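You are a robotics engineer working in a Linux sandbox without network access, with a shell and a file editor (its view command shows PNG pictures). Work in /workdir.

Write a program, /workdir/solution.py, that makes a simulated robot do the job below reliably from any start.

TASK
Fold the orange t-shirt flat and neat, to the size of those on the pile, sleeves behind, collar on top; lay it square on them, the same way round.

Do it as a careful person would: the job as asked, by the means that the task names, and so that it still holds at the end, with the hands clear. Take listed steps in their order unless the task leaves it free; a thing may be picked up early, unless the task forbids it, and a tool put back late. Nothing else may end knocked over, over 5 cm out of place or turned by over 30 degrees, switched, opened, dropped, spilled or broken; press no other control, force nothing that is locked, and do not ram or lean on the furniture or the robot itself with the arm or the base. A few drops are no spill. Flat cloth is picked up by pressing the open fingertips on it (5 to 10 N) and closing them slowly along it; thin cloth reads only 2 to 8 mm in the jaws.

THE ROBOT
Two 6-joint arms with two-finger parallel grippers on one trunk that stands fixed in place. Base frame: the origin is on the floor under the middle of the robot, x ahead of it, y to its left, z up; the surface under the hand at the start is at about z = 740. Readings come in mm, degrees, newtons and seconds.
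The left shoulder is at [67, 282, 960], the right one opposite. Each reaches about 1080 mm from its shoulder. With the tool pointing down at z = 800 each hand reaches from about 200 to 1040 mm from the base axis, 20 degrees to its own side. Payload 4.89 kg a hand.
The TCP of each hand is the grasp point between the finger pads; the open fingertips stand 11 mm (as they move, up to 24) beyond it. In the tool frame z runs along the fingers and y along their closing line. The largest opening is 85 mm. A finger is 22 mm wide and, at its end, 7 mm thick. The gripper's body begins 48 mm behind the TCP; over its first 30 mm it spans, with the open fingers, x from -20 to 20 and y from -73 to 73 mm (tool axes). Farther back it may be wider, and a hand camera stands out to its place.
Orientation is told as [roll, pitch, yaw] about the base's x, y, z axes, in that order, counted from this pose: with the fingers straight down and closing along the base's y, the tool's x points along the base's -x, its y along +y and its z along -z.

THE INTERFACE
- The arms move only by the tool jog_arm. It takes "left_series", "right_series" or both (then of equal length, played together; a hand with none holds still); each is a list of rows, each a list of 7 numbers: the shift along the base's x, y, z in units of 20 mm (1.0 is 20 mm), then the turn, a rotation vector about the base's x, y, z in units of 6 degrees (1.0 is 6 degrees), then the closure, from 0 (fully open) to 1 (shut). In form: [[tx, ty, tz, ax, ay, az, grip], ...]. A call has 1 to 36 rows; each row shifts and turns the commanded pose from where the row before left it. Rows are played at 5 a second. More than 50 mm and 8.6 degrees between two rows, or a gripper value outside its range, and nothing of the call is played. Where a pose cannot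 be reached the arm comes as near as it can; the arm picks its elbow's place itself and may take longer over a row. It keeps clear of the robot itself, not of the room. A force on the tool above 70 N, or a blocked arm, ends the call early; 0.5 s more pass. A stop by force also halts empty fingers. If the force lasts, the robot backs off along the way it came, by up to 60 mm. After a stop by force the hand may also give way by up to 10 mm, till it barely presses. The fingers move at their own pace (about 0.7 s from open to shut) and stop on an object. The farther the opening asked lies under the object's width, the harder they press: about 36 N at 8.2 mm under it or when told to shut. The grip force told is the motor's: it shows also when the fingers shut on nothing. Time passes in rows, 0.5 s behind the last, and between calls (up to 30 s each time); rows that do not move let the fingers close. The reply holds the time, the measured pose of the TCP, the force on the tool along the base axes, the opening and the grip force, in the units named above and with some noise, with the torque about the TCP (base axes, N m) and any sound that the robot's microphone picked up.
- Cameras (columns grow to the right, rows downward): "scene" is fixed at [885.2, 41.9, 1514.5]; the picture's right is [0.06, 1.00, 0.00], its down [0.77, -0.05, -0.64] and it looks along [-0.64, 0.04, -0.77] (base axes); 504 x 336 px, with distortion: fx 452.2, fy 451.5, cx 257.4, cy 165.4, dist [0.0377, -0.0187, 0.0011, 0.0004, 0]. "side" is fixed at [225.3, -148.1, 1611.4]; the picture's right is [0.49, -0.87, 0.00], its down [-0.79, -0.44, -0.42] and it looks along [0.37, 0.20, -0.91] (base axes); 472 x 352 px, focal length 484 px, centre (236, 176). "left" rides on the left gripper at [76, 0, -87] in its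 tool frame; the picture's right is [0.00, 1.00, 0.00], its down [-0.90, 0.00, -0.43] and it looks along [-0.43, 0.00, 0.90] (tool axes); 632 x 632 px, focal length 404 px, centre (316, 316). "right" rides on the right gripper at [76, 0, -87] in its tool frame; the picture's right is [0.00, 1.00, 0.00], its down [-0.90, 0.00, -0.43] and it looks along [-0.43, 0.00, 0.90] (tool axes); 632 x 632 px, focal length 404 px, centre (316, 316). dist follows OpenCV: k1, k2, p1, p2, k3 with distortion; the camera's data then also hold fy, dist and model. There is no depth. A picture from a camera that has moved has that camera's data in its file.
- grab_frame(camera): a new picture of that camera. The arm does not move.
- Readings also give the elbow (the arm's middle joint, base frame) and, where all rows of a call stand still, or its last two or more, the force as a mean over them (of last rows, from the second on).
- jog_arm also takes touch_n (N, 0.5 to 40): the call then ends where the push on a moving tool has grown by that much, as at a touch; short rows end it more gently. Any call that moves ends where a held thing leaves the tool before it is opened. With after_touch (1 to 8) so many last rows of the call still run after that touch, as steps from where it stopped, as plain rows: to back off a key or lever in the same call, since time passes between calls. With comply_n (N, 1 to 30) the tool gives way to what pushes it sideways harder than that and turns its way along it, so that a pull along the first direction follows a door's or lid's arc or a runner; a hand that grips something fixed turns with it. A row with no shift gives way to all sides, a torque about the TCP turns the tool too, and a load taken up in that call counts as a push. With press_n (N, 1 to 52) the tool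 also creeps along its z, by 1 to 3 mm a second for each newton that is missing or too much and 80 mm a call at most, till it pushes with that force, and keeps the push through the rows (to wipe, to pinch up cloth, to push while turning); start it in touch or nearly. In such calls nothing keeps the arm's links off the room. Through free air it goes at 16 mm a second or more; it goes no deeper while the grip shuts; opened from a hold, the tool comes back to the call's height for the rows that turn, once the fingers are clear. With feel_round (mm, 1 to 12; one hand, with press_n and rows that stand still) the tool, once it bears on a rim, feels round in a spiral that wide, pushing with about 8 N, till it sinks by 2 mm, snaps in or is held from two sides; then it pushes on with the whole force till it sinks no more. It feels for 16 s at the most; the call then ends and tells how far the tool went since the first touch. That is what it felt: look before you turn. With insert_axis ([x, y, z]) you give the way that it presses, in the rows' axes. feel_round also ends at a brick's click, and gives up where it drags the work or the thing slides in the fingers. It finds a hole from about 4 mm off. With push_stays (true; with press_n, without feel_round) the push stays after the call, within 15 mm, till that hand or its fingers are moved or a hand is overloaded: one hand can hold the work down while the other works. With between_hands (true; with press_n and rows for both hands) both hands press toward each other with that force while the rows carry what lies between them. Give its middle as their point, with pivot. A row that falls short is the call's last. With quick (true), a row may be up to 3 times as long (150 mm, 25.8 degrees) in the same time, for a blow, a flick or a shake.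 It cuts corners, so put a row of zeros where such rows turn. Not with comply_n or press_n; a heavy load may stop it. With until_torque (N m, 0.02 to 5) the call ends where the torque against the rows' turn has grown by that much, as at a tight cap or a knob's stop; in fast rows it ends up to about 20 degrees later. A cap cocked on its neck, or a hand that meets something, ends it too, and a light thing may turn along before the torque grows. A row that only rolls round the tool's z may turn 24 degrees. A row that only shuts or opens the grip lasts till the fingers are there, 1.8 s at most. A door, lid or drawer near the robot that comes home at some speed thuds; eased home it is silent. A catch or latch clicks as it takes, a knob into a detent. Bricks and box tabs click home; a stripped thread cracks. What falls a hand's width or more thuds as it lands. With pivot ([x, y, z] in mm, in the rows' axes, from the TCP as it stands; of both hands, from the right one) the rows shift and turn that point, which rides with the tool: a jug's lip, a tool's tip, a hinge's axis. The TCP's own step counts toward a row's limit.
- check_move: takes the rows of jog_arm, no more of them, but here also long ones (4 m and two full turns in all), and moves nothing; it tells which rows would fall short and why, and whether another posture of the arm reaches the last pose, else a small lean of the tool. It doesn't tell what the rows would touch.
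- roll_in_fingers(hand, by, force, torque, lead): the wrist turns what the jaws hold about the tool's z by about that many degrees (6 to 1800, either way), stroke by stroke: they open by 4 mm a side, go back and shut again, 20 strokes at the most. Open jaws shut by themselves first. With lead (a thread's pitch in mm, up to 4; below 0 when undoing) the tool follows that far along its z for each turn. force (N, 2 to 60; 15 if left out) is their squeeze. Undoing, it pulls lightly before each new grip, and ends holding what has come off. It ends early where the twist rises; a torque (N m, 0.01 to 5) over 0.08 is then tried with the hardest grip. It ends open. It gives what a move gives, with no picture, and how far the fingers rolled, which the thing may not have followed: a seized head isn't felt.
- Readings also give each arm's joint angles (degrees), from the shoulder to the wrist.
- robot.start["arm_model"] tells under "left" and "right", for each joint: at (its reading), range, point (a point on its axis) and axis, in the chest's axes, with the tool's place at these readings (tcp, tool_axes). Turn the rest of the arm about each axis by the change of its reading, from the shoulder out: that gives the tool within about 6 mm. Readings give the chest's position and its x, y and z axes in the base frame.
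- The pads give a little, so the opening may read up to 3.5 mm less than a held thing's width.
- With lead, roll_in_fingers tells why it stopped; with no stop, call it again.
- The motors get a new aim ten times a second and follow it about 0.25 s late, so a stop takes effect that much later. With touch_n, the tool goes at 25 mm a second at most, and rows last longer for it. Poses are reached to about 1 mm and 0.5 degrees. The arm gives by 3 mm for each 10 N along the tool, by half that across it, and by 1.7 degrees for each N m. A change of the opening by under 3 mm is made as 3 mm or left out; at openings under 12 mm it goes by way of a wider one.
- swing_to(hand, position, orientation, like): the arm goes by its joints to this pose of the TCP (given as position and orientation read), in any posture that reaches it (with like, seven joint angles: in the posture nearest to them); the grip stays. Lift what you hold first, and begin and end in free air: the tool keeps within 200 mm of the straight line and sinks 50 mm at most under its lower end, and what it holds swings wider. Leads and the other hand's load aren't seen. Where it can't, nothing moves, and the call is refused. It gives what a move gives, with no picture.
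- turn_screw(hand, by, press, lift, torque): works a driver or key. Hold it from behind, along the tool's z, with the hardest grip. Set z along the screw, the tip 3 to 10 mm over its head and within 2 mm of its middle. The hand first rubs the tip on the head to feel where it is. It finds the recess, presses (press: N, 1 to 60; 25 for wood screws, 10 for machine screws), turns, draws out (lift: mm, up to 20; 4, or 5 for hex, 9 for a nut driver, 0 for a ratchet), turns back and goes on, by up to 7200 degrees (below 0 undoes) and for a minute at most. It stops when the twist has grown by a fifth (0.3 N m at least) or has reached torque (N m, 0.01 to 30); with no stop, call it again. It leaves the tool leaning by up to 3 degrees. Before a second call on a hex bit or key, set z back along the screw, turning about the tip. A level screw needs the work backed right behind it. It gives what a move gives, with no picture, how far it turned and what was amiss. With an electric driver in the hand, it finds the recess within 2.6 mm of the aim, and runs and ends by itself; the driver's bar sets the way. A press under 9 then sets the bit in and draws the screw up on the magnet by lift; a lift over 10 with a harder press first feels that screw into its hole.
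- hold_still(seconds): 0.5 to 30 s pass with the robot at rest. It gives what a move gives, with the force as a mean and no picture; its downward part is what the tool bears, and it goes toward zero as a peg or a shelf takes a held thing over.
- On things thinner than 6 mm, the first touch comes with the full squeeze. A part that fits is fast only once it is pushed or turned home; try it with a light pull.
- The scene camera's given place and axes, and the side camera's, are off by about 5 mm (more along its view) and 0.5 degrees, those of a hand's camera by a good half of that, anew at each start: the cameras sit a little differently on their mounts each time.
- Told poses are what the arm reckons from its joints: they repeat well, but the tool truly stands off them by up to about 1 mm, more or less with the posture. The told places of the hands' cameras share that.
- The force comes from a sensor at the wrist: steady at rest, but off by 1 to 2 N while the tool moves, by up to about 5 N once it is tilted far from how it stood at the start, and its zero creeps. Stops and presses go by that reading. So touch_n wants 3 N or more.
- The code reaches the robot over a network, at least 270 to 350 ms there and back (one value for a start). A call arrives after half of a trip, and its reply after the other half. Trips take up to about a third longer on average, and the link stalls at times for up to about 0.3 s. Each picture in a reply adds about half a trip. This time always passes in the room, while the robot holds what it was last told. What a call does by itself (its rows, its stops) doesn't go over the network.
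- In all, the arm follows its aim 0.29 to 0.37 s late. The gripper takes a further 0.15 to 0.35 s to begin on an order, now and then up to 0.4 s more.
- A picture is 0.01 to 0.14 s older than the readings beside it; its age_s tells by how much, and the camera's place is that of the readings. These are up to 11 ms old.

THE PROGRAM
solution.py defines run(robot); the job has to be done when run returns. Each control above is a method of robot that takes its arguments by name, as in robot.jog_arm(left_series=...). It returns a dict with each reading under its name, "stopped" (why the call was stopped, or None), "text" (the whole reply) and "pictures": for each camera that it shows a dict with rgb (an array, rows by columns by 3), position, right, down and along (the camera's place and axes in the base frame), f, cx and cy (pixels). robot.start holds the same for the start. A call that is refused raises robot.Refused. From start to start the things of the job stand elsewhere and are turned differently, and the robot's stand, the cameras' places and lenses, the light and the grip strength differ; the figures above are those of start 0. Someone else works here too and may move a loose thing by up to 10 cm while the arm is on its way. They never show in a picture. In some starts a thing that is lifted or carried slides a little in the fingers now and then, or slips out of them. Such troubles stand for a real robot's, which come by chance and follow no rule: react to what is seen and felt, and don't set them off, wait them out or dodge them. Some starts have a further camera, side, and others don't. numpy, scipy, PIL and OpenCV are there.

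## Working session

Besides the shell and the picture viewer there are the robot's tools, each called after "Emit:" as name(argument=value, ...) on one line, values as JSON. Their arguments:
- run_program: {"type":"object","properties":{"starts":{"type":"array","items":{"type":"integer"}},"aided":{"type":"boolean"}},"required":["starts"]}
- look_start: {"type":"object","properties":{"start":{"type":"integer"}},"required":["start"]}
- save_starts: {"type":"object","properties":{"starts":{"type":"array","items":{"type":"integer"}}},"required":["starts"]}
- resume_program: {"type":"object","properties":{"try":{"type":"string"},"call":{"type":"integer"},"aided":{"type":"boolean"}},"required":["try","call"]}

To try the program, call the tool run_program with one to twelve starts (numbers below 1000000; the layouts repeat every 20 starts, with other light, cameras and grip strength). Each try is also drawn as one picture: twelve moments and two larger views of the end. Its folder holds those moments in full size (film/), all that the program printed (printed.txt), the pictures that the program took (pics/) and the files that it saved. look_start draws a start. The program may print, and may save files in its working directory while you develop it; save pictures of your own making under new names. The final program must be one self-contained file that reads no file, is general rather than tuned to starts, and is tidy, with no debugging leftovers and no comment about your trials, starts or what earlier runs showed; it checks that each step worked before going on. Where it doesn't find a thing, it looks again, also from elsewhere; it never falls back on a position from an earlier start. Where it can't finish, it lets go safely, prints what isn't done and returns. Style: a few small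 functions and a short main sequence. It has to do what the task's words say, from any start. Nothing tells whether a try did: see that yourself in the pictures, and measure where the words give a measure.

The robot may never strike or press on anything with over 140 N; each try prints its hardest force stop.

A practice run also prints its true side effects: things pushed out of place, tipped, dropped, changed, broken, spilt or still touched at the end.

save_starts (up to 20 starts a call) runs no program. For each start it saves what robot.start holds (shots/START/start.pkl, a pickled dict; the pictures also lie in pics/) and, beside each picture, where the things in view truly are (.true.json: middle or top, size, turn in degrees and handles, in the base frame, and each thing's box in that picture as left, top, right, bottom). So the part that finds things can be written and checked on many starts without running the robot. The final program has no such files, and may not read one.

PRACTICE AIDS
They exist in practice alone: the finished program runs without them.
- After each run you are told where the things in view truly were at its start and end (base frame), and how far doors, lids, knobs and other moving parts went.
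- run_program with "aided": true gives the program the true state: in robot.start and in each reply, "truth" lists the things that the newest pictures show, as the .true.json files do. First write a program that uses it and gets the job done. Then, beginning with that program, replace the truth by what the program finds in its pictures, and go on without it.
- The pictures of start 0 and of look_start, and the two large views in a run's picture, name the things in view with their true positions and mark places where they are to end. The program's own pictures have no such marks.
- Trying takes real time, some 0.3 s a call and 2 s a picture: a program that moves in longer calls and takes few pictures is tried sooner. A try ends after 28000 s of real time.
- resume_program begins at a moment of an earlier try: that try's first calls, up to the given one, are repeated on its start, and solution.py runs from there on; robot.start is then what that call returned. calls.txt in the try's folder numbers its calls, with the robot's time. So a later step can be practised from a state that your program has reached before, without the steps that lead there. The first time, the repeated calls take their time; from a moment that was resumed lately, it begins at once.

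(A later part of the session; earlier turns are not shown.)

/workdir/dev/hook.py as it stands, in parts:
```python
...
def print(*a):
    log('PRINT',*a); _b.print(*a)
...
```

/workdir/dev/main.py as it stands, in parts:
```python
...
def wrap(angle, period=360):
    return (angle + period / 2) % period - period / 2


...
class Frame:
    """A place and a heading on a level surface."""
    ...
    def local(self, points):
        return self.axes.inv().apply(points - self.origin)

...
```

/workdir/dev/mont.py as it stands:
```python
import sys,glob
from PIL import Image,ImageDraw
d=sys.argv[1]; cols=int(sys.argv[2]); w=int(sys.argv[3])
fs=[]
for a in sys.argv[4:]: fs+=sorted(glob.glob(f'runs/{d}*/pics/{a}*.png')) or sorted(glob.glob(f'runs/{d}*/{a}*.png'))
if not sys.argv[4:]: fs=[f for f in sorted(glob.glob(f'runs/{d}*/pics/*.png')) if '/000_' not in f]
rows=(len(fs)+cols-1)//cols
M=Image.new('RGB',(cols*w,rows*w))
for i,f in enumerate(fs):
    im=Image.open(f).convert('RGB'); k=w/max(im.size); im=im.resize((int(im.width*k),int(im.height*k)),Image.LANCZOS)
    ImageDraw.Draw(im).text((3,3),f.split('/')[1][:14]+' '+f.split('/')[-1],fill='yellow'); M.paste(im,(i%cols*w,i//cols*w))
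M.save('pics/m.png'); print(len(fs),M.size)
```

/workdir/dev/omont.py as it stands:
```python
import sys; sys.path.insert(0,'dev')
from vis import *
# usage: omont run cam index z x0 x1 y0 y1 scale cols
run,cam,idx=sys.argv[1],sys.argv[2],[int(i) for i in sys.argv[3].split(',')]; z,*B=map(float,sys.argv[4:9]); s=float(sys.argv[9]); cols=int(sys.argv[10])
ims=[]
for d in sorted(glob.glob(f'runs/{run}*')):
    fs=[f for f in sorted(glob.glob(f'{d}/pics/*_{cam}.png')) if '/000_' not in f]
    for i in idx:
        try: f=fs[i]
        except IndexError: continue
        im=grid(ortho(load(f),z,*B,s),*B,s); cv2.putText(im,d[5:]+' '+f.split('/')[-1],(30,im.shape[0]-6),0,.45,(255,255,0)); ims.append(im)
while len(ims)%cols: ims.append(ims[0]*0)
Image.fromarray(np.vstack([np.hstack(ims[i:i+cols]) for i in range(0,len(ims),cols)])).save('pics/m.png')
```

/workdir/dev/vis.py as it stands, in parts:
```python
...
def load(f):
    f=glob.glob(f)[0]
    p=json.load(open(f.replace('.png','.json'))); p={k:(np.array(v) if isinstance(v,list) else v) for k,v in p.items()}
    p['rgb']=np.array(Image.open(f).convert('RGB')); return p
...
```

Emit:
run_program(starts=[20,21,22,24,25,26,31,32,33,34], aided=true)

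```text
start 20: the program ran to its end; ended at 60 s after 21 calls; force stops 0; side effects: none; picture: runs/010_start20/film.png
truly, at the start (base frame, mm): orange t-shirt middle [514.0, 40.0, 742.0], its own corners (two of the hem, then the upper outer ends) [[264.0, -155.0, 742.0], [245.0, 209.0, 743.0], [626.0, 321.0, 743.0], [655.0, -227.0, 743.0]], the middle of its top edge [738.0, 52.0, 742.0], 100% lying open; player knob middle [590.0, -305.0, 748.0], turned -90.0 degrees; player knob middle [660.0, -300.0, 748.0], turned -90.0 degrees; motor pulley middle [570.0, -365.0, 748.0], turned -90.0 degrees; folded orange t-shirt middle [380.0, 397.0, 771.0], turned -89.0 degrees; idler wheel middle [565.0, -427.0, 746.0], turned -90.0 degrees; folded orange t-shirt middle [388.0, 401.0, 750.0], turned -92.0 degrees; small platter middle [705.0, -435.0, 746.0], turned -80.0 degrees
truly, at the end (base frame, mm): orange t-shirt middle [514.0, 40.0, 742.0], its own corners (two of the hem, then the upper outer ends) [[264.0, -155.0, 742.0], [245.0, 209.0, 743.0], [626.0, 321.0, 743.0], [655.0, -227.0, 743.0]], the middle of its top edge [738.0, 52.0, 742.0], 100% lying open; folded orange t-shirt middle [380.0, 397.0, 771.0], turned -89.0 degrees; player knob middle [590.0, -305.0, 748.0], turned -90.0 degrees; folded orange t-shirt middle [388.0, 401.0, 750.0], turned -92.0 degrees; motor pulley middle [570.0, -365.0, 748.0], turned -90.0 degrees; idler wheel middle [565.0, -427.0, 746.0], turned -90.0 degrees; player knob middle [660.0, -300.0, 748.0], turned -90.0 degrees; single adapter middle [560.0, -500.0, 746.0], turned -90.0 degrees; small platter middle [705.0, -435.0, 746.0], turned -80.0 degrees
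pile h 781.312424400754
table 740.542424400754

start 21: the program ran to its end; ended at 61 s after 21 calls; force stops 0; side effects: none; picture: runs/010_start21/film.png
truly, at the start (base frame, mm): orange t-shirt middle [564.0, 141.0, 742.0], its own corners (two of the hem, then the upper outer ends) [[314.0, -55.0, 742.0], [295.0, 309.0, 743.0], [676.0, 422.0, 743.0], [705.0, -127.0, 743.0]], the middle of its top edge [788.0, 153.0, 742.0], 100% lying open; player knob middle [640.0, -205.0, 748.0], turned -90.0 degrees; player knob middle [710.0, -200.0, 748.0], turned -90.0 degrees; motor pulley middle [620.0, -265.0, 748.0], turned -90.0 degrees; idler wheel middle [615.0, -327.0, 746.0], turned -90.0 degrees; small platter middle [755.0, -335.0, 746.0], turned -80.0 degrees; folded orange t-shirt middle [408.0, 487.0, 771.0], turned -90.0 degrees; single adapter middle [610.0, -400.0, 746.0], turned -90.0 degrees; folded orange t-shirt middle [417.0, 490.0, 750.0], turned -93.0 degrees
truly, at the end (base frame, mm): orange t-shirt middle [564.0, 141.0, 742.0], its own corners (two of the hem, then the upper outer ends) [[314.0, -55.0, 742.0], [295.0, 309.0, 743.0], [676.0, 422.0, 743.0], [705.0, -127.0, 743.0]], the middle of its top edge [788.0, 153.0, 742.0], 100% lying open; motor pulley middle [620.0, -265.0, 748.0], turned -90.0 degrees; idler wheel middle [615.0, -327.0, 746.0], turned -90.0 degrees; player knob middle [640.0, -205.0, 748.0], turned -90.0 degrees; folded orange t-shirt middle [408.0, 487.0, 771.0], turned -90.0 degrees; single adapter middle [610.0, -400.0, 746.0], turned -90.0 degrees; folded orange t-shirt middle [417.0, 490.0, 750.0], turned -93.0 degrees; player knob middle [710.0, -200.0, 748.0], turned -90.0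 degrees; small platter middle [755.0, -335.0, 746.0], turned -80.0 degrees
pile h 781.1124244007541
table 740.4524244007541

start 22: the program ran to its end; ended at 63 s after 21 calls; force stops 0; side effects: none; picture: runs/010_start22/film.png
truly, at the start (base frame, mm): orange t-shirt middle [514.0, 40.0, 742.0], its own corners (two of the hem, then the upper outer ends) [[264.0, -155.0, 742.0], [245.0, 209.0, 743.0], [626.0, 321.0, 743.0], [655.0, -227.0, 743.0]], the middle of its top edge [738.0, 52.0, 742.0], 100% lying open; player knob middle [590.0, -305.0, 748.0], turned -90.0 degrees; player knob middle [660.0, -300.0, 748.0], turned -90.0 degrees; motor pulley middle [570.0, -365.0, 748.0], turned -90.0 degrees; idler wheel middle [565.0, -427.0, 746.0], turned -90.0 degrees; small platter middle [705.0, -435.0, 746.0], turned -80.0 degrees; folded orange t-shirt middle [428.0, 422.0, 771.0], turned -87.0 degrees; folded orange t-shirt middle [438.0, 428.0, 750.0], turned -90.0 degrees
truly, at the end (base frame, mm): orange t-shirt middle [514.0, 40.0, 742.0], its own corners (two of the hem, then the upper outer ends) [[264.0, -155.0, 742.0], [245.0, 209.0, 743.0], [626.0, 321.0, 743.0], [655.0, -227.0, 743.0]], the middle of its top edge [738.0, 52.0, 742.0], 100% lying open; folded orange t-shirt middle [428.0, 422.0, 771.0], turned -87.0 degrees; player knob middle [590.0, -305.0, 748.0], turned -90.0 degrees; motor pulley middle [570.0, -365.0, 748.0], turned -90.0 degrees; folded orange t-shirt middle [438.0, 428.0, 750.0], turned -90.0 degrees; idler wheel middle [565.0, -427.0, 746.0], turned -90.0 degrees; player knob middle [660.0, -300.0, 748.0], turned -90.0 degrees; single adapter middle [560.0, -500.0, 746.0], turned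 -90.0 degrees; small platter middle [705.0, -435.0, 746.0], turned -80.0 degrees
pile h 778.9824244007541
table 740.5024244007541

start 24: the program ran to its end; ended at 59 s after 21 calls; force stops 0; side effects: none; picture: runs/010_start24/film.png
truly, at the start (base frame, mm): orange t-shirt middle [514.0, 40.0, 742.0], its own corners (two of the hem, then the upper outer ends) [[264.0, -155.0, 742.0], [245.0, 209.0, 743.0], [626.0, 321.0, 743.0], [655.0, -227.0, 743.0]], the middle of its top edge [738.0, 52.0, 742.0], 100% lying open; player knob middle [590.0, -305.0, 748.0], turned -90.0 degrees; folded orange t-shirt middle [390.0, 402.0, 771.0], turned -78.0 degrees; player knob middle [660.0, -300.0, 748.0], turned -90.0 degrees; folded orange t-shirt middle [401.0, 414.0, 750.0], turned -81.0 degrees; motor pulley middle [570.0, -365.0, 748.0], turned -90.0 degrees; idler wheel middle [565.0, -427.0, 746.0], turned -90.0 degrees
truly, at the end (base frame, mm): orange t-shirt middle [514.0, 40.0, 742.0], its own corners (two of the hem, then the upper outer ends) [[264.0, -155.0, 742.0], [245.0, 209.0, 743.0], [626.0, 321.0, 743.0], [655.0, -227.0, 743.0]], the middle of its top edge [738.0, 52.0, 742.0], 100% lying open; folded orange t-shirt middle [390.0, 402.0, 771.0], turned -78.0 degrees; player knob middle [590.0, -305.0, 748.0], turned -90.0 degrees; folded orange t-shirt middle [401.0, 414.0, 750.0], turned -81.0 degrees; motor pulley middle [570.0, -365.0, 748.0], turned -90.0 degrees; idler wheel middle [565.0, -427.0, 746.0], turned -90.0 degrees; player knob middle [660.0, -300.0, 748.0], turned -90.0 degrees; single adapter middle [560.0, -500.0, 746.0], turned -90.0 degrees; small platter middle [705.0, -435.0, 746.0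], turned -80.0 degrees
pile h 781.112424400754
table 740.822424400754

start 25: the program ran to its end; ended at 63 s after 21 calls; force stops 0; side effects: none; picture: runs/010_start25/film.png
truly, at the start (base frame, mm): orange t-shirt middle [564.0, 41.0, 742.0], its own corners (two of the hem, then the upper outer ends) [[314.0, -155.0, 742.0], [295.0, 209.0, 743.0], [676.0, 322.0, 743.0], [705.0, -227.0, 743.0]], the middle of its top edge [788.0, 53.0, 742.0], 100% lying open; player knob middle [640.0, -305.0, 748.0], turned -90.0 degrees; player knob middle [710.0, -300.0, 748.0], turned -90.0 degrees; motor pulley middle [620.0, -365.0, 748.0], turned -90.0 degrees; folded orange t-shirt middle [408.0, 360.0, 771.0], turned -92.0 degrees; folded orange t-shirt middle [417.0, 362.0, 750.0], turned -94.0 degrees; idler wheel middle [615.0, -427.0, 746.0], turned -90.0 degrees; small platter middle [755.0, -435.0, 746.0], turned -80.0 degrees
truly, at the end (base frame, mm): orange t-shirt middle [564.0, 41.0, 742.0], its own corners (two of the hem, then the upper outer ends) [[314.0, -155.0, 742.0], [295.0, 209.0, 743.0], [676.0, 322.0, 743.0], [705.0, -227.0, 743.0]], the middle of its top edge [788.0, 53.0, 742.0], 100% lying open; folded orange t-shirt middle [408.0, 360.0, 771.0], turned -92.0 degrees; folded orange t-shirt middle [417.0, 362.0, 750.0], turned -94.0 degrees; player knob middle [640.0, -305.0, 748.0], turned -90.0 degrees; motor pulley middle [620.0, -365.0, 748.0], turned -90.0 degrees; idler wheel middle [615.0, -427.0, 746.0], turned -90.0 degrees; player knob middle [710.0, -300.0, 748.0], turned -90.0 degrees; single adapter middle [610.0, -500.0, 746.0], turned -90.0 degrees; small platter middle [755.0, -435.0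, 746.0], turned -80.0 degrees
pile h 779.822424400754
table 740.6324244007541

start 26: the program ran to its end; ended at 60 s after 21 calls; force stops 0; side effects: none; picture: runs/010_start26/film.png
truly, at the start (base frame, mm): orange t-shirt middle [514.0, 40.0, 742.0], its own corners (two of the hem, then the upper outer ends) [[264.0, -155.0, 742.0], [245.0, 209.0, 743.0], [626.0, 321.0, 743.0], [655.0, -227.0, 743.0]], the middle of its top edge [738.0, 52.0, 742.0], 100% lying open; player knob middle [660.0, -300.0, 748.0], turned -90.0 degrees; player knob middle [590.0, -305.0, 748.0], turned -90.0 degrees; motor pulley middle [570.0, -365.0, 748.0], turned -90.0 degrees; idler wheel middle [565.0, -427.0, 746.0], turned -90.0 degrees; small platter middle [705.0, -435.0, 746.0], turned -80.0 degrees; single adapter middle [560.0, -500.0, 746.0], turned -90.0 degrees; folded orange t-shirt middle [362.0, 366.0, 771.0], turned -85.0 degrees; folded orange t-shirt middle [374.0, 374.0, 750.0], turned -88.0 degrees
truly, at the end (base frame, mm): orange t-shirt middle [514.0, 40.0, 742.0], its own corners (two of the hem, then the upper outer ends) [[264.0, -155.0, 742.0], [245.0, 209.0, 743.0], [626.0, 321.0, 743.0], [655.0, -227.0, 743.0]], the middle of its top edge [738.0, 52.0, 742.0], 100% lying open; folded orange t-shirt middle [362.0, 366.0, 771.0], turned -85.0 degrees; folded orange t-shirt middle [374.0, 374.0, 750.0], turned -88.0 degrees; player knob middle [590.0, -305.0, 748.0], turned -90.0 degrees; motor pulley middle [570.0, -365.0, 748.0], turned -90.0 degrees; idler wheel middle [565.0, -427.0, 746.0], turned -90.0 degrees; player knob middle [660.0, -300.0, 748.0], turned -90.0 degrees; single adapter middle [560.0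, -500.0, 746.0], turned -90.0 degrees; small platter middle [705.0, -435.0, 746.0], turned -80.0 degrees
pile h 781.072424400754
table 740.582424400754

start 31: the program ran to its end; ended at 60 s after 21 calls; force stops 0; side effects: none; picture: runs/010_start31/film.png
truly, at the start (base frame, mm): orange t-shirt middle [514.0, 40.0, 742.0], its own corners (two of the hem, then the upper outer ends) [[264.0, -155.0, 742.0], [245.0, 209.0, 743.0], [626.0, 321.0, 743.0], [655.0, -227.0, 743.0]], the middle of its top edge [738.0, 52.0, 742.0], 100% lying open; player knob middle [590.0, -305.0, 748.0], turned -90.0 degrees; player knob middle [660.0, -300.0, 748.0], turned -90.0 degrees; motor pulley middle [570.0, -365.0, 748.0], turned -90.0 degrees; folded orange t-shirt middle [381.0, 402.0, 771.0], turned -81.0 degrees; folded orange t-shirt middle [393.0, 414.0, 750.0], turned -84.0 degrees; idler wheel middle [565.0, -427.0, 746.0], turned -90.0 degrees; small platter middle [705.0, -435.0, 746.0], turned -80.0 degrees; single adapter middle [560.0, -500.0, 746.0], turned -90.0 degrees
truly, at the end (base frame, mm): orange t-shirt middle [514.0, 40.0, 742.0], its own corners (two of the hem, then the upper outer ends) [[264.0, -155.0, 742.0], [245.0, 209.0, 743.0], [626.0, 321.0, 743.0], [655.0, -227.0, 743.0]], the middle of its top edge [738.0, 52.0, 742.0], 100% lying open; folded orange t-shirt middle [381.0, 402.0, 771.0], turned -81.0 degrees; player knob middle [590.0, -305.0, 748.0], turned -90.0 degrees; folded orange t-shirt middle [393.0, 414.0, 750.0], turned -84.0 degrees; motor pulley middle [570.0, -365.0, 748.0], turned -90.0 degrees; idler wheel middle [565.0, -427.0, 746.0], turned -90.0 degrees; player knob middle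 [660.0, -300.0, 748.0], turned -90.0 degrees; single adapter middle [560.0, -500.0, 746.0], turned -90.0 degrees; small platter middle [705.0, -435.0, 746.0], turned -80.0 degrees
pile h 781.292424400754
table 741.2124244007541

start 32: the program ran to its end; ended at 62 s after 21 calls; force stops 0; side effects: none; picture: runs/010_start32/film.png
truly, at the start (base frame, mm): orange t-shirt middle [564.0, 40.0, 742.0], its own corners (two of the hem, then the upper outer ends) [[314.0, -155.0, 742.0], [295.0, 209.0, 743.0], [676.0, 321.0, 743.0], [705.0, -227.0, 743.0]], the middle of its top edge [788.0, 52.0, 742.0], 100% lying open; folded orange t-shirt middle [419.0, 415.0, 771.0], turned -95.0 degrees; folded orange t-shirt middle [428.0, 413.0, 750.0], turned -98.0 degrees; player knob middle [640.0, -305.0, 748.0], turned -90.0 degrees; motor pulley middle [620.0, -365.0, 748.0], turned -90.0 degrees; player knob middle [710.0, -300.0, 748.0], turned -90.0 degrees; idler wheel middle [615.0, -427.0, 746.0], turned -90.0 degrees; single adapter middle [610.0, -500.0, 746.0], turned -90.0 degrees; small platter middle [755.0, -435.0, 746.0], turned -80.0 degrees
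truly, at the end (base frame, mm): orange t-shirt middle [564.0, 40.0, 742.0], its own corners (two of the hem, then the upper outer ends) [[314.0, -155.0, 742.0], [295.0, 209.0, 743.0], [676.0, 321.0, 743.0], [705.0, -227.0, 743.0]], the middle of its top edge [788.0, 52.0, 742.0], 100% lying open; folded orange t-shirt middle [419.0, 415.0, 771.0], turned -95.0 degrees; folded orange t-shirt middle [428.0, 413.0, 750.0], turned -98.0 degrees; player knob middle [640.0, -305.0, 748.0], turned -90.0 degrees; motor pulley middle [620.0, -365.0, 748.0], turned -90.0 degrees; idler wheel middle [615.0, -427.0, 746.0], turned -90.0 degrees; player knob middle [710.0, -300.0, 748.0], turned -90.0 degrees; single adapter middle [610.0, -500.0, 746.0], turned -90.0 degrees; small platter middle [755.0, -435.0, 746.0], turned -80.0 degrees
pile h 781.3824244007541
table 740.982424400754

start 33: the program ran to its end; ended at 60 s after 21 calls; force stops 0; side effects: none; picture: runs/010_start33/film.png
truly, at the start (base frame, mm): orange t-shirt middle [514.0, 90.0, 742.0], its own corners (two of the hem, then the upper outer ends) [[264.0, -105.0, 742.0], [245.0, 259.0, 743.0], [626.0, 371.0, 743.0], [655.0, -177.0, 743.0]], the middle of its top edge [738.0, 102.0, 742.0], 100% lying open; player knob middle [590.0, -255.0, 748.0], turned -90.0 degrees; player knob middle [660.0, -250.0, 748.0], turned -90.0 degrees; folded orange t-shirt middle [365.0, 470.0, 771.0], turned -87.0 degrees; motor pulley middle [570.0, -315.0, 748.0], turned -90.0 degrees; folded orange t-shirt middle [375.0, 476.0, 750.0], turned -90.0 degrees; idler wheel middle [565.0, -377.0, 746.0], turned -90.0 degrees; small platter middle [705.0, -385.0, 746.0], turned -80.0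 degrees; single adapter middle [560.0, -450.0, 746.0], turned -90.0 degrees
truly, at the end (base frame, mm): orange t-shirt middle [514.0, 90.0, 742.0], its own corners (two of the hem, then the upper outer ends) [[264.0, -105.0, 742.0], [245.0, 259.0, 743.0], [626.0, 371.0, 743.0], [655.0, -177.0, 743.0]], the middle of its top edge [738.0, 102.0, 742.0], 100% lying open; motor pulley middle [570.0, -315.0, 748.0], turned -90.0 degrees; player knob middle [590.0, -255.0, 748.0], turned -90.0 degrees; idler wheel middle [565.0, -377.0, 746.0], turned -90.0 degrees; folded orange t-shirt middle [365.0, 470.0, 771.0], turned -87.0 degrees; player knob middle [660.0, -250.0, 748.0], turned -90.0 degrees; single adapter middle [560.0, -450.0, 746.0], turned -90.0 degrees; folded orange t-shirt middle [375.0, 476.0, 750.0], turned -90.0 degrees; small platter middle [705.0, -385.0, 746.0], turned -80.0 degrees
pile h 781.192424400754
table 740.262424400754

start 34: the program ran to its end; ended at 60 s after 21 calls; force stops 1, the hardest at 70 N; side effects: none; picture: runs/010_start34/film.png
truly, at the start (base frame, mm): orange t-shirt middle [514.0, 40.0, 742.0], its own corners (two of the hem, then the upper outer ends) [[264.0, -155.0, 742.0], [245.0, 209.0, 743.0], [626.0, 321.0, 743.0], [655.0, -227.0, 743.0]], the middle of its top edge [738.0, 52.0, 742.0], 100% lying open; player knob middle [660.0, -300.0, 748.0], turned -90.0 degrees; player knob middle [590.0, -305.0, 748.0], turned -90.0 degrees; motor pulley middle [570.0, -365.0, 748.0], turned -90.0 degrees; small platter middle [705.0, -435.0, 746.0], turned -80.0 degrees; idler wheel middle [565.0, -427.0, 746.0], turned -90.0 degrees; single adapter middle [560.0, -500.0, 746.0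], turned -90.0 degrees; folded orange t-shirt middle [368.0, 379.0, 771.0], turned -82.0 degrees
truly, at the end (base frame, mm): orange t-shirt middle [514.0, 40.0, 742.0], its own corners (two of the hem, then the upper outer ends) [[264.0, -155.0, 742.0], [245.0, 209.0, 743.0], [626.0, 321.0, 743.0], [655.0, -227.0, 743.0]], the middle of its top edge [738.0, 52.0, 742.0], 100% lying open; folded orange t-shirt middle [368.0, 378.0, 771.0], turned -82.0 degrees; folded orange t-shirt middle [379.0, 389.0, 750.0], turned -85.0 degrees; player knob middle [590.0, -305.0, 748.0], turned -90.0 degrees; motor pulley middle [570.0, -365.0, 748.0], turned -90.0 degrees; idler wheel middle [565.0, -427.0, 746.0], turned -90.0 degrees; player knob middle [660.0, -300.0, 748.0], turned -90.0 degrees; single adapter middle [560.0, -500.0, 746.0], turned -90.0 degrees; small platter middle [705.0, -435.0, 746.0], turned -80.0 degrees
pile h 778.5124244007541
table 740.792424400754
```

```bash
cd /workdir && grep -h STOP runs/010_*/log.txt | cut -c1-200; sed -n 1,14p runs/010_start34/log.txt | cut -c1-220; python3 dev/mont.py 010_start2[1245] 4 380 '00[1-9]_left' '0[1-9]?_left'
```

```text
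10 feel_height t=24.8 r=15 l (380 327 805) (0 -0 -0) F(-1 0 0) w20.4 g0 STOP stopped in row 25 (left hand): the force on the tool changed by as much as was asked; the commanded pose now lies on the
14 feel_height t=40.8 r=21 l (824 140 764) (0 -0 0) F(0 0 1) w19.5 g0 STOP stopped in row 3 (left hand): the force on the tool changed by as much as was asked; the commanded pose now lies on the 
10 feel_height t=25.2 r=13 l (408 417 805) (0 -0 -0) F(0 0 -0) w20.4 g1 STOP stopped in row 25 (left hand): the force on the tool changed by as much as was asked; the commanded pose now lies on the
14 feel_height t=41.6 r=20 l (875 241 764) (0 0 0) F(0 0 0) w19.7 g0 STOP stopped in row 3 (left hand): the force on the tool changed by as much as was asked; the commanded pose now lies on the 
10 feel_height t=26.4 r=14 l (427 352 802) (0 0 -0) F(-2 0 2) w20.3 g0 STOP stopped in row 28 (left hand): the force on the tool changed by as much as was asked; the commanded pose now lies on the
14 feel_height t=42.8 r=21 l (823 140 764) (0 0 0) F(-2 0 1) w20.0 g0 STOP stopped in row 3 (left hand): the force on the tool changed by as much as was asked; the commanded pose now lies on the 
10 feel_height t=24.5 r=15 l (390 332 805) (0 -0 0) F(0 0 0) w20.0 g0 STOP stopped in row 25 (left hand): the force on the tool changed by as much as was asked; the commanded pose now lies on the
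14 feel_height t=39.8 r=23 l (824 140 764) (0 0 0) F(-0 0 1) w19.6 g0 STOP stopped in row 3 (left hand): the force on the tool changed by as much as was asked; the commanded pose now lies on the 
10 feel_height t=25.5 r=12 l (408 290 803) (0 0 0) F(0 -0 2) w20.3 g0 STOP stopped in row 27 (left hand): the force on the tool changed by as much as was asked; the commanded pose now lies on the
14 feel_height t=41.4 r=20 l (875 140 764) (0 0 0) F(-1 0 1) w19.5 g0 STOP stopped in row 3 (left hand): the force on the tool changed by as much as was asked; the commanded pose now lies on the 
10 feel_height t=24.5 r=11 l (362 295 805) (0 -0 0) F(0 0 -0) w19.6 g0 STOP stopped in row 25 (left hand): the force on the tool changed by as much as was asked; the commanded pose now lies on the
14 feel_height t=40.4 r=18 l (824 141 764) (-0 0 0) F(-0 -0 1) w20.3 g0 STOP stopped in row 3 (left hand): the force on the tool changed by as much as was asked; the commanded pose now lies on the 
10 feel_height t=24.9 r=11 l (381 331 805) (0 -0 0) F(0 0 0) w20.3 g0 STOP stopped in row 25 (left hand): the force on the tool changed by as much as was asked; the commanded pose now lies on the
14 feel_height t=40.1 r=18 l (824 140 765) (-0 -0 0) F(0 -0 2) w19.5 g0 STOP stopped in row 3 (left hand): the force on the tool changed by as much as was asked; the commanded pose now lies on the 
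10 feel_height t=24.3 r=13 l (419 345 805) (0 -0 -0) F(0 -0 0) w19.5 g0 STOP stopped in row 25 (left hand): the force on the tool changed by as much as was asked; the commanded pose now lies on the
14 feel_height t=40.5 r=20 l (874 139 764) (0 -0 0) F(0 0 1) w20.3 g0 STOP stopped in row 4 (left hand): the force on the tool changed by as much as was asked; the commanded pose now lies on the 
10 feel_height t=24.6 r=13 l (365 401 805) (0 -0 -0) F(0 -0 0) w20.0 g0 STOP stopped in row 25 (left hand): the force on the tool changed by as much as was asked; the commanded pose now lies on the
14 feel_height t=40.2 r=19 l (824 190 764) (-0 -0 0) F(0 -0 1) w20.0 g0 STOP stopped in row 3 (left hand): the force on the tool changed by as much as was asked; the commanded pose now lies on the 
10 feel_height t=25.3 r=13 l (368 308 801) (0 0 0) F(-3 1 4) w20.0 g0 STOP stopped in row 28 (left hand): the force on the tool passed its limit at 70 N (the readings are from after the stop); th
14 feel_height t=41.1 r=21 l (824 140 764) (0 0 0) F(-0 0 1) w20.4 g0 STOP stopped in row 3 (left hand): the force on the tool changed by as much as was asked; the commanded pose now lies on the 
1 park t=2.4 r=1 l (451 260 990) (0 -0 0) F(-0 0 0) w85.2 g0 | r (450 -260 990) (0 -0 0) F(-0 -1 -0) w85.2 g0 
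2 photograph t=5.6 r=2 l (425 0 1292) (0 -0 0) F(-0 1 0) w85.2 g0 
3 photograph pic left truth c (514 40 742) top 747.0 own (264 -155 742) (245 209 743) (626 321 743) (655 -227 743) neck (738 52 742)
4 park/photograph t=9.2 r=5 l (450 260 991) (-0 0 0) F(0 0 0) w85.2 g0 | r (450 -260 991) (0 0 0) F(0 -0 0) w85.2 g0 
5  pic scene truth c (514 40 742) top 747.0 own (264 -155 742) (245 209 743) (626 321 743) (655 -227 743) neck (738 52 742)
6 photograph t=12.8 r=6 l (420 40 1296) (0 -0 0) F(0 0 -1) w85.2 g0 
7 photograph pic left truth c (514 40 742) top 747.0 own (264 -155 742) (245 209 743) (626 321 743) (655 -227 743) neck (738 52 742)
8 park/photograph t=16.6 r=8 l (450 260 991) (-0 0 0) F(-0 0 0) w85.2 g0 | r (450 -260 991) (0 0 0) F(0 -0 0) w85.2 g0 
9 feel_height t=19.0 r=10 l (368 309 874) (0 0 0) F(0 0 0) w20.0 g0 
10 feel_height t=25.3 r=13 l (368 308 801) (0 0 0) F(-3 1 4) w20.0 g0 STOP stopped in row 28 (left hand): the force on the tool passed its limit at 70 N (the readings are from after the stop); th
11 park/feel_height t=28.3 r=16 l (450 260 990) (0 0 0) F(-0 0 0) w85.2 g0 | r (450 -260 991) (0 0 0) F(-1 0 -0) w85.2 g0 
PRINT pile h 778.5124244007541
12 feel_height t=31.5 r=17 l (824 140 875) (0 0 0) F(-0 0 -0) w20.4 g0 
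13 feel_height t=39.6 r=20 l (824 140 767) (0 -0 0) F(0 0 0) w20.4 g0 
16 (1520, 1520)
```

View /workdir/pics/m.png

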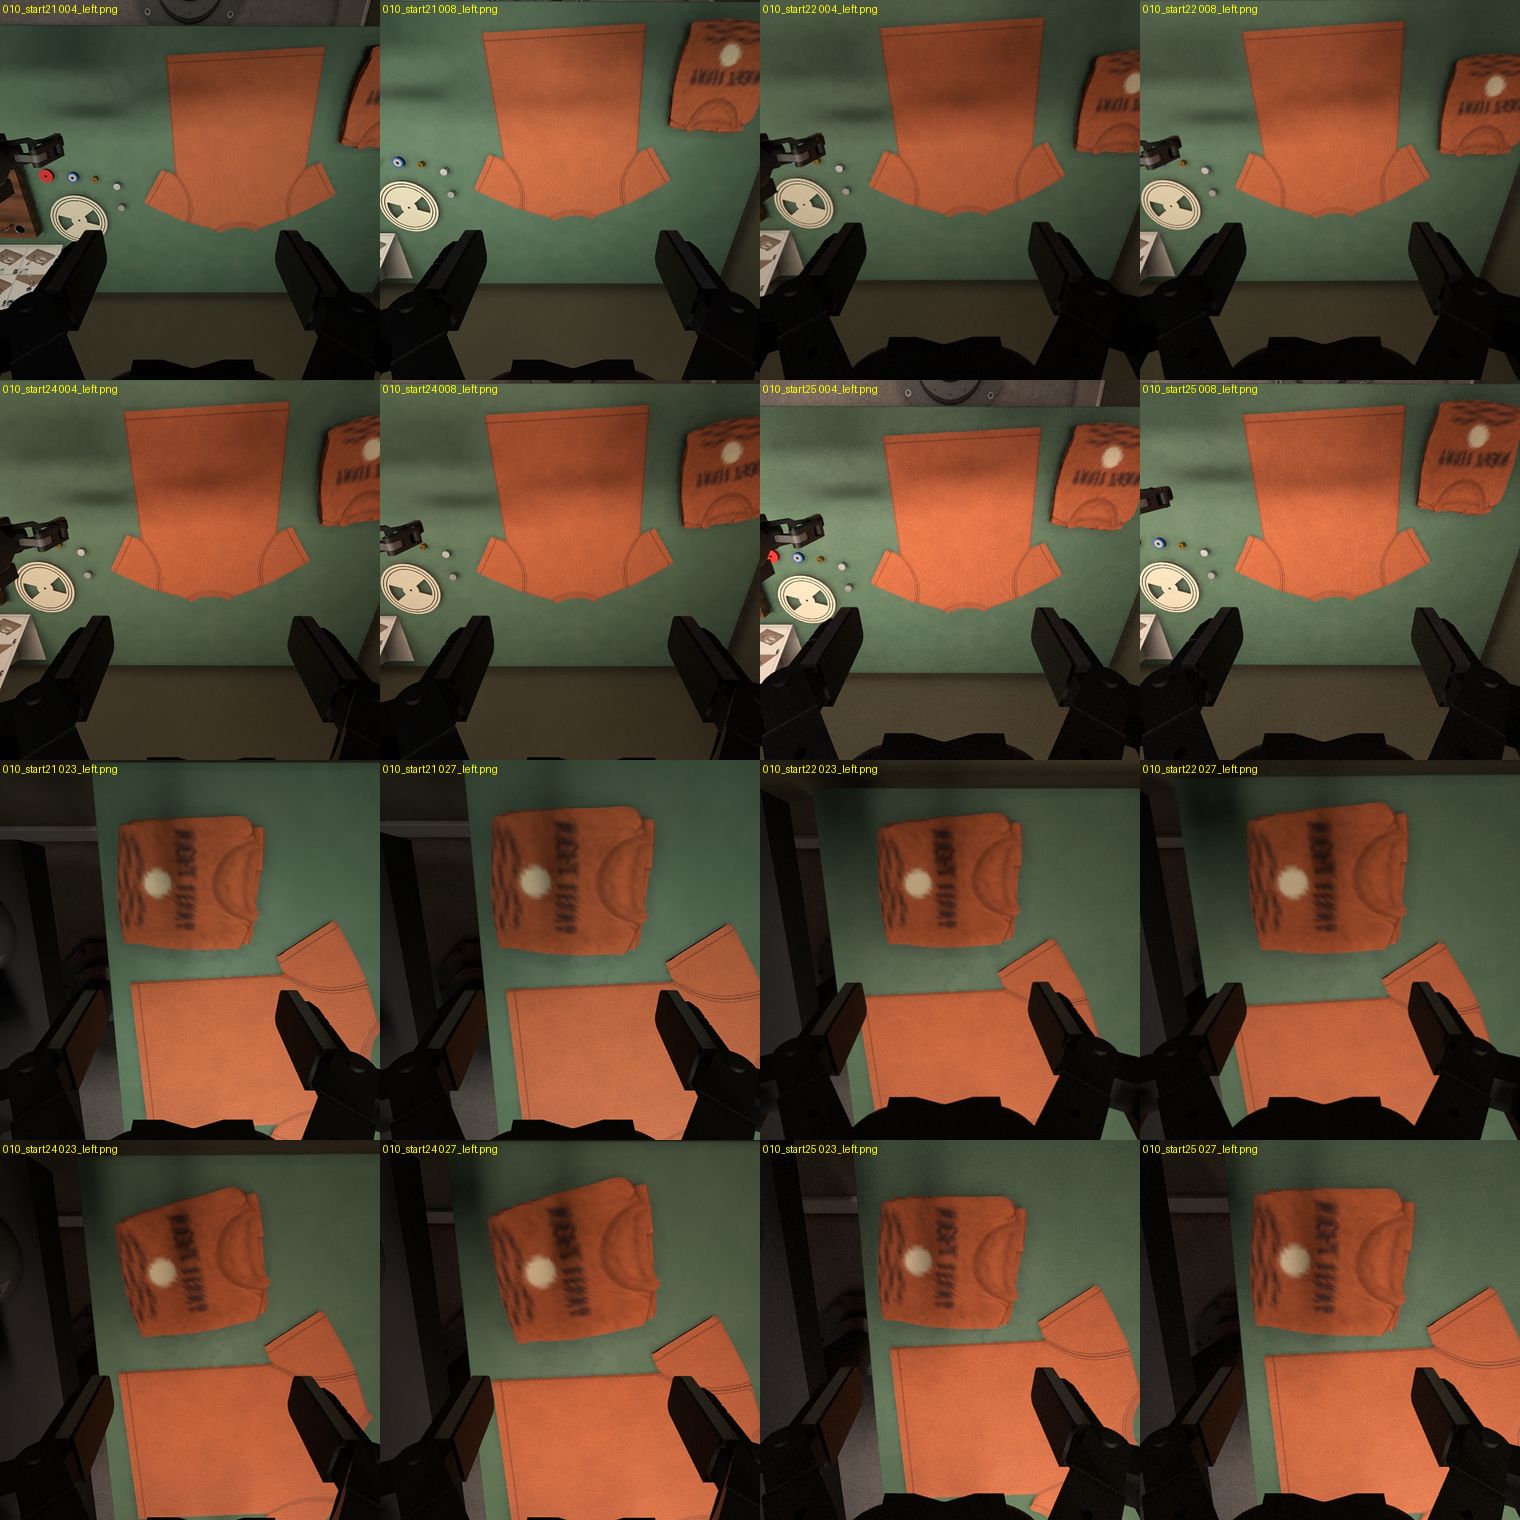

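```bash
cd /workdir && cat > /tmp/v1.py <<'E'
import sys; sys.path.insert(0,'dev')
from vis import *
import re
exec(open('dev/main.py').read())
def truth(i):
    d={}
    for f in glob.glob(f'shots/{i%20}/pics/*.true.json'):
        for t in json.load(open(f))['things']: d[(t['name'],t['centre'][2])]=t
    return d[('orange t-shirt',742.0)],d[('folded orange t-shirt',771.0)]
def plane(p,px,z):
    r=p['along']+np.outer((px[:,0]+.5-p['cx'])/p['f'],p['right'])+np.outer((px[:,1]+.5-p['cy'])/p['f'],p['down'])
    return p['position']+r*((z-p['position'][2])/r[:,2:])
def grain(P):
    n=len(P); k=max(3,n//16)
    d=np.roll(P,-k,0)-P; a=np.degrees(np.arctan2(d[:,1],d[:,0]))
    g=np.arange(-45,45,.25); s=np.exp(-(wrap(a[None]-g[:,None],90)/6)**2).sum(1)
    return g[s.argmax()]
if __name__=='__main__':
  for d in sorted(glob.glob('runs/010_*')):
    i=int(d.split('start')[1]); S,P=truth(i); fs=sorted(glob.glob(d+'/pics/*_left.png'))[1:]
    out=[]
    for f,z,T in ((fs[1],743,S),(fs[2],778,P)):
        p=load(f); c=cv2.GaussianBlur(p['rgb'],(3,3),0).astype(float)+1
        m=((c[...,0]>1.4*c[...,1])&(c[...,0]-c[...,1]>20)).astype('u1')
        cs=[k[:,0] for k in cv2.findContours(m,cv2.RETR_EXTERNAL,cv2.CHAIN_APPROX_NONE)[0] if cv2.contourArea(k)>300]
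        W=[plane(p,k,z) for k in cs]; j=np.argmin([np.linalg.norm(w.mean(0)-T['centre']) for w in W]); w=W[j]
        M=cv2.moments(w[:,:2].astype('f4')); ce=np.array([M['m10'],M['m01']])/M['m00']
        g=grain(w); F=Frame([*ce,z],g); L=F.local(w)
        (rx,ry),(a,b),ang=cv2.minAreaRect(w[:,:2].astype('f4'))
        yaw=3 if T is S else T['yaw']+90
        r=c[...,0]/c[...,1]
        out.append('A%.0f cen%s grain%.1f rect%s %.0fx%.0f a%.1f r%.2f/%.2f n%s'%(M['m00']/100,np.round(ce-T['centre'][:2]),g-yaw,np.round([rx-T['centre'][0],ry-T['centre'][1]]),a,b,wrap(ang-yaw,90),np.median(r[m>0]),np.median(r[:300][m[:300]==0]),[int(cv2.contourArea(x[:,:2].astype('f4'))/100) for x in W]))
    print(i,out[0].split(' rect')[0],out[0].split(' r')[-1],'|',out[1])
E
python3 /tmp/v1.py; python3 dev/omont.py 010_start2[24] left 2 778 230 590 250 560 0.6 2
```

```text
20 A1935 cen[-17.   7.] grain0.2 1.95/0.84 n[435, 1934] | A448 cen[1. 5.] grain-0.8 rect[1. 6.] 234x209 a-0.3 r1.90/0.84 n[1317, 447]
21 A1905 cen[-13.   1.] grain0.0 1.87/0.80 n[1904, 458] | A435 cen[0. 1.] grain-1.2 rect[-0.  1.] 205x231 a-0.1 r1.84/0.81 n[1218, 435]
22 A1875 cen[-18.  -1.] grain0.2 1.99/0.85 n[431, 1874] | A427 cen[-0.  4.] grain-1.0 rect[-1.  5.] 228x204 a-0.7 r1.94/0.85 n[937, 426]
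24 A1950 cen[-7.  8.] grain0.0 2.04/0.87 n[440, 1950] | A446 cen[ 7. -3.] grain-1.0 rect[ 6. -3.] 233x209 a-0.0 r1.99/0.87 n[7, 1385, 446]
25 A1914 cen[-12.  -1.] grain0.0 2.00/0.87 n[1913, 493] | A437 cen[-1.  1.] grain-0.8 rect[-1.  1.] 207x230 a-0.5 r1.95/0.87 n[1266, 436]
26 A1873 cen[-12.   5.] grain0.0 1.85/0.79 n[1872, 480] | A424 cen[ 4. -0.] grain-1.2 rect[ 3. -0.] 227x204 a-0.9 r1.80/0.79 n[1141, 423]
31 A1924 cen[-16.  -0.] grain-0.2 2.01/0.86 n[434, 1924] | A443 cen[1. 2.] grain-1.5 rect[0. 2.] 232x208 a-0.6 r1.94/0.86 n[1274, 443]
32 A1924 cen[-9. -2.] grain0.0 1.96/0.84 n[415, 1924] | A439 cen[ 0. -3.] grain-1.2 rect[-0. -2.] 207x231 a-0.7 r1.90/0.86 n[1183, 438]
33 A1937 cen[-10.   1.] grain0.0 1.91/0.82 n[1936, 389] | A446 cen[0. 1.] grain-1.2 rect[-0.  1.] 233x209 a-0.5 r1.83/0.91 n[1240, 445]
34 A1928 cen[-8. -1.] grain0.2 1.84/0.79 n[1927, 479] | A442 cen[-0. -2.] grain-1.0 rect[-1. -2.] 232x208 a-0.1 r1.80/0.78 n[1327, 441]
```

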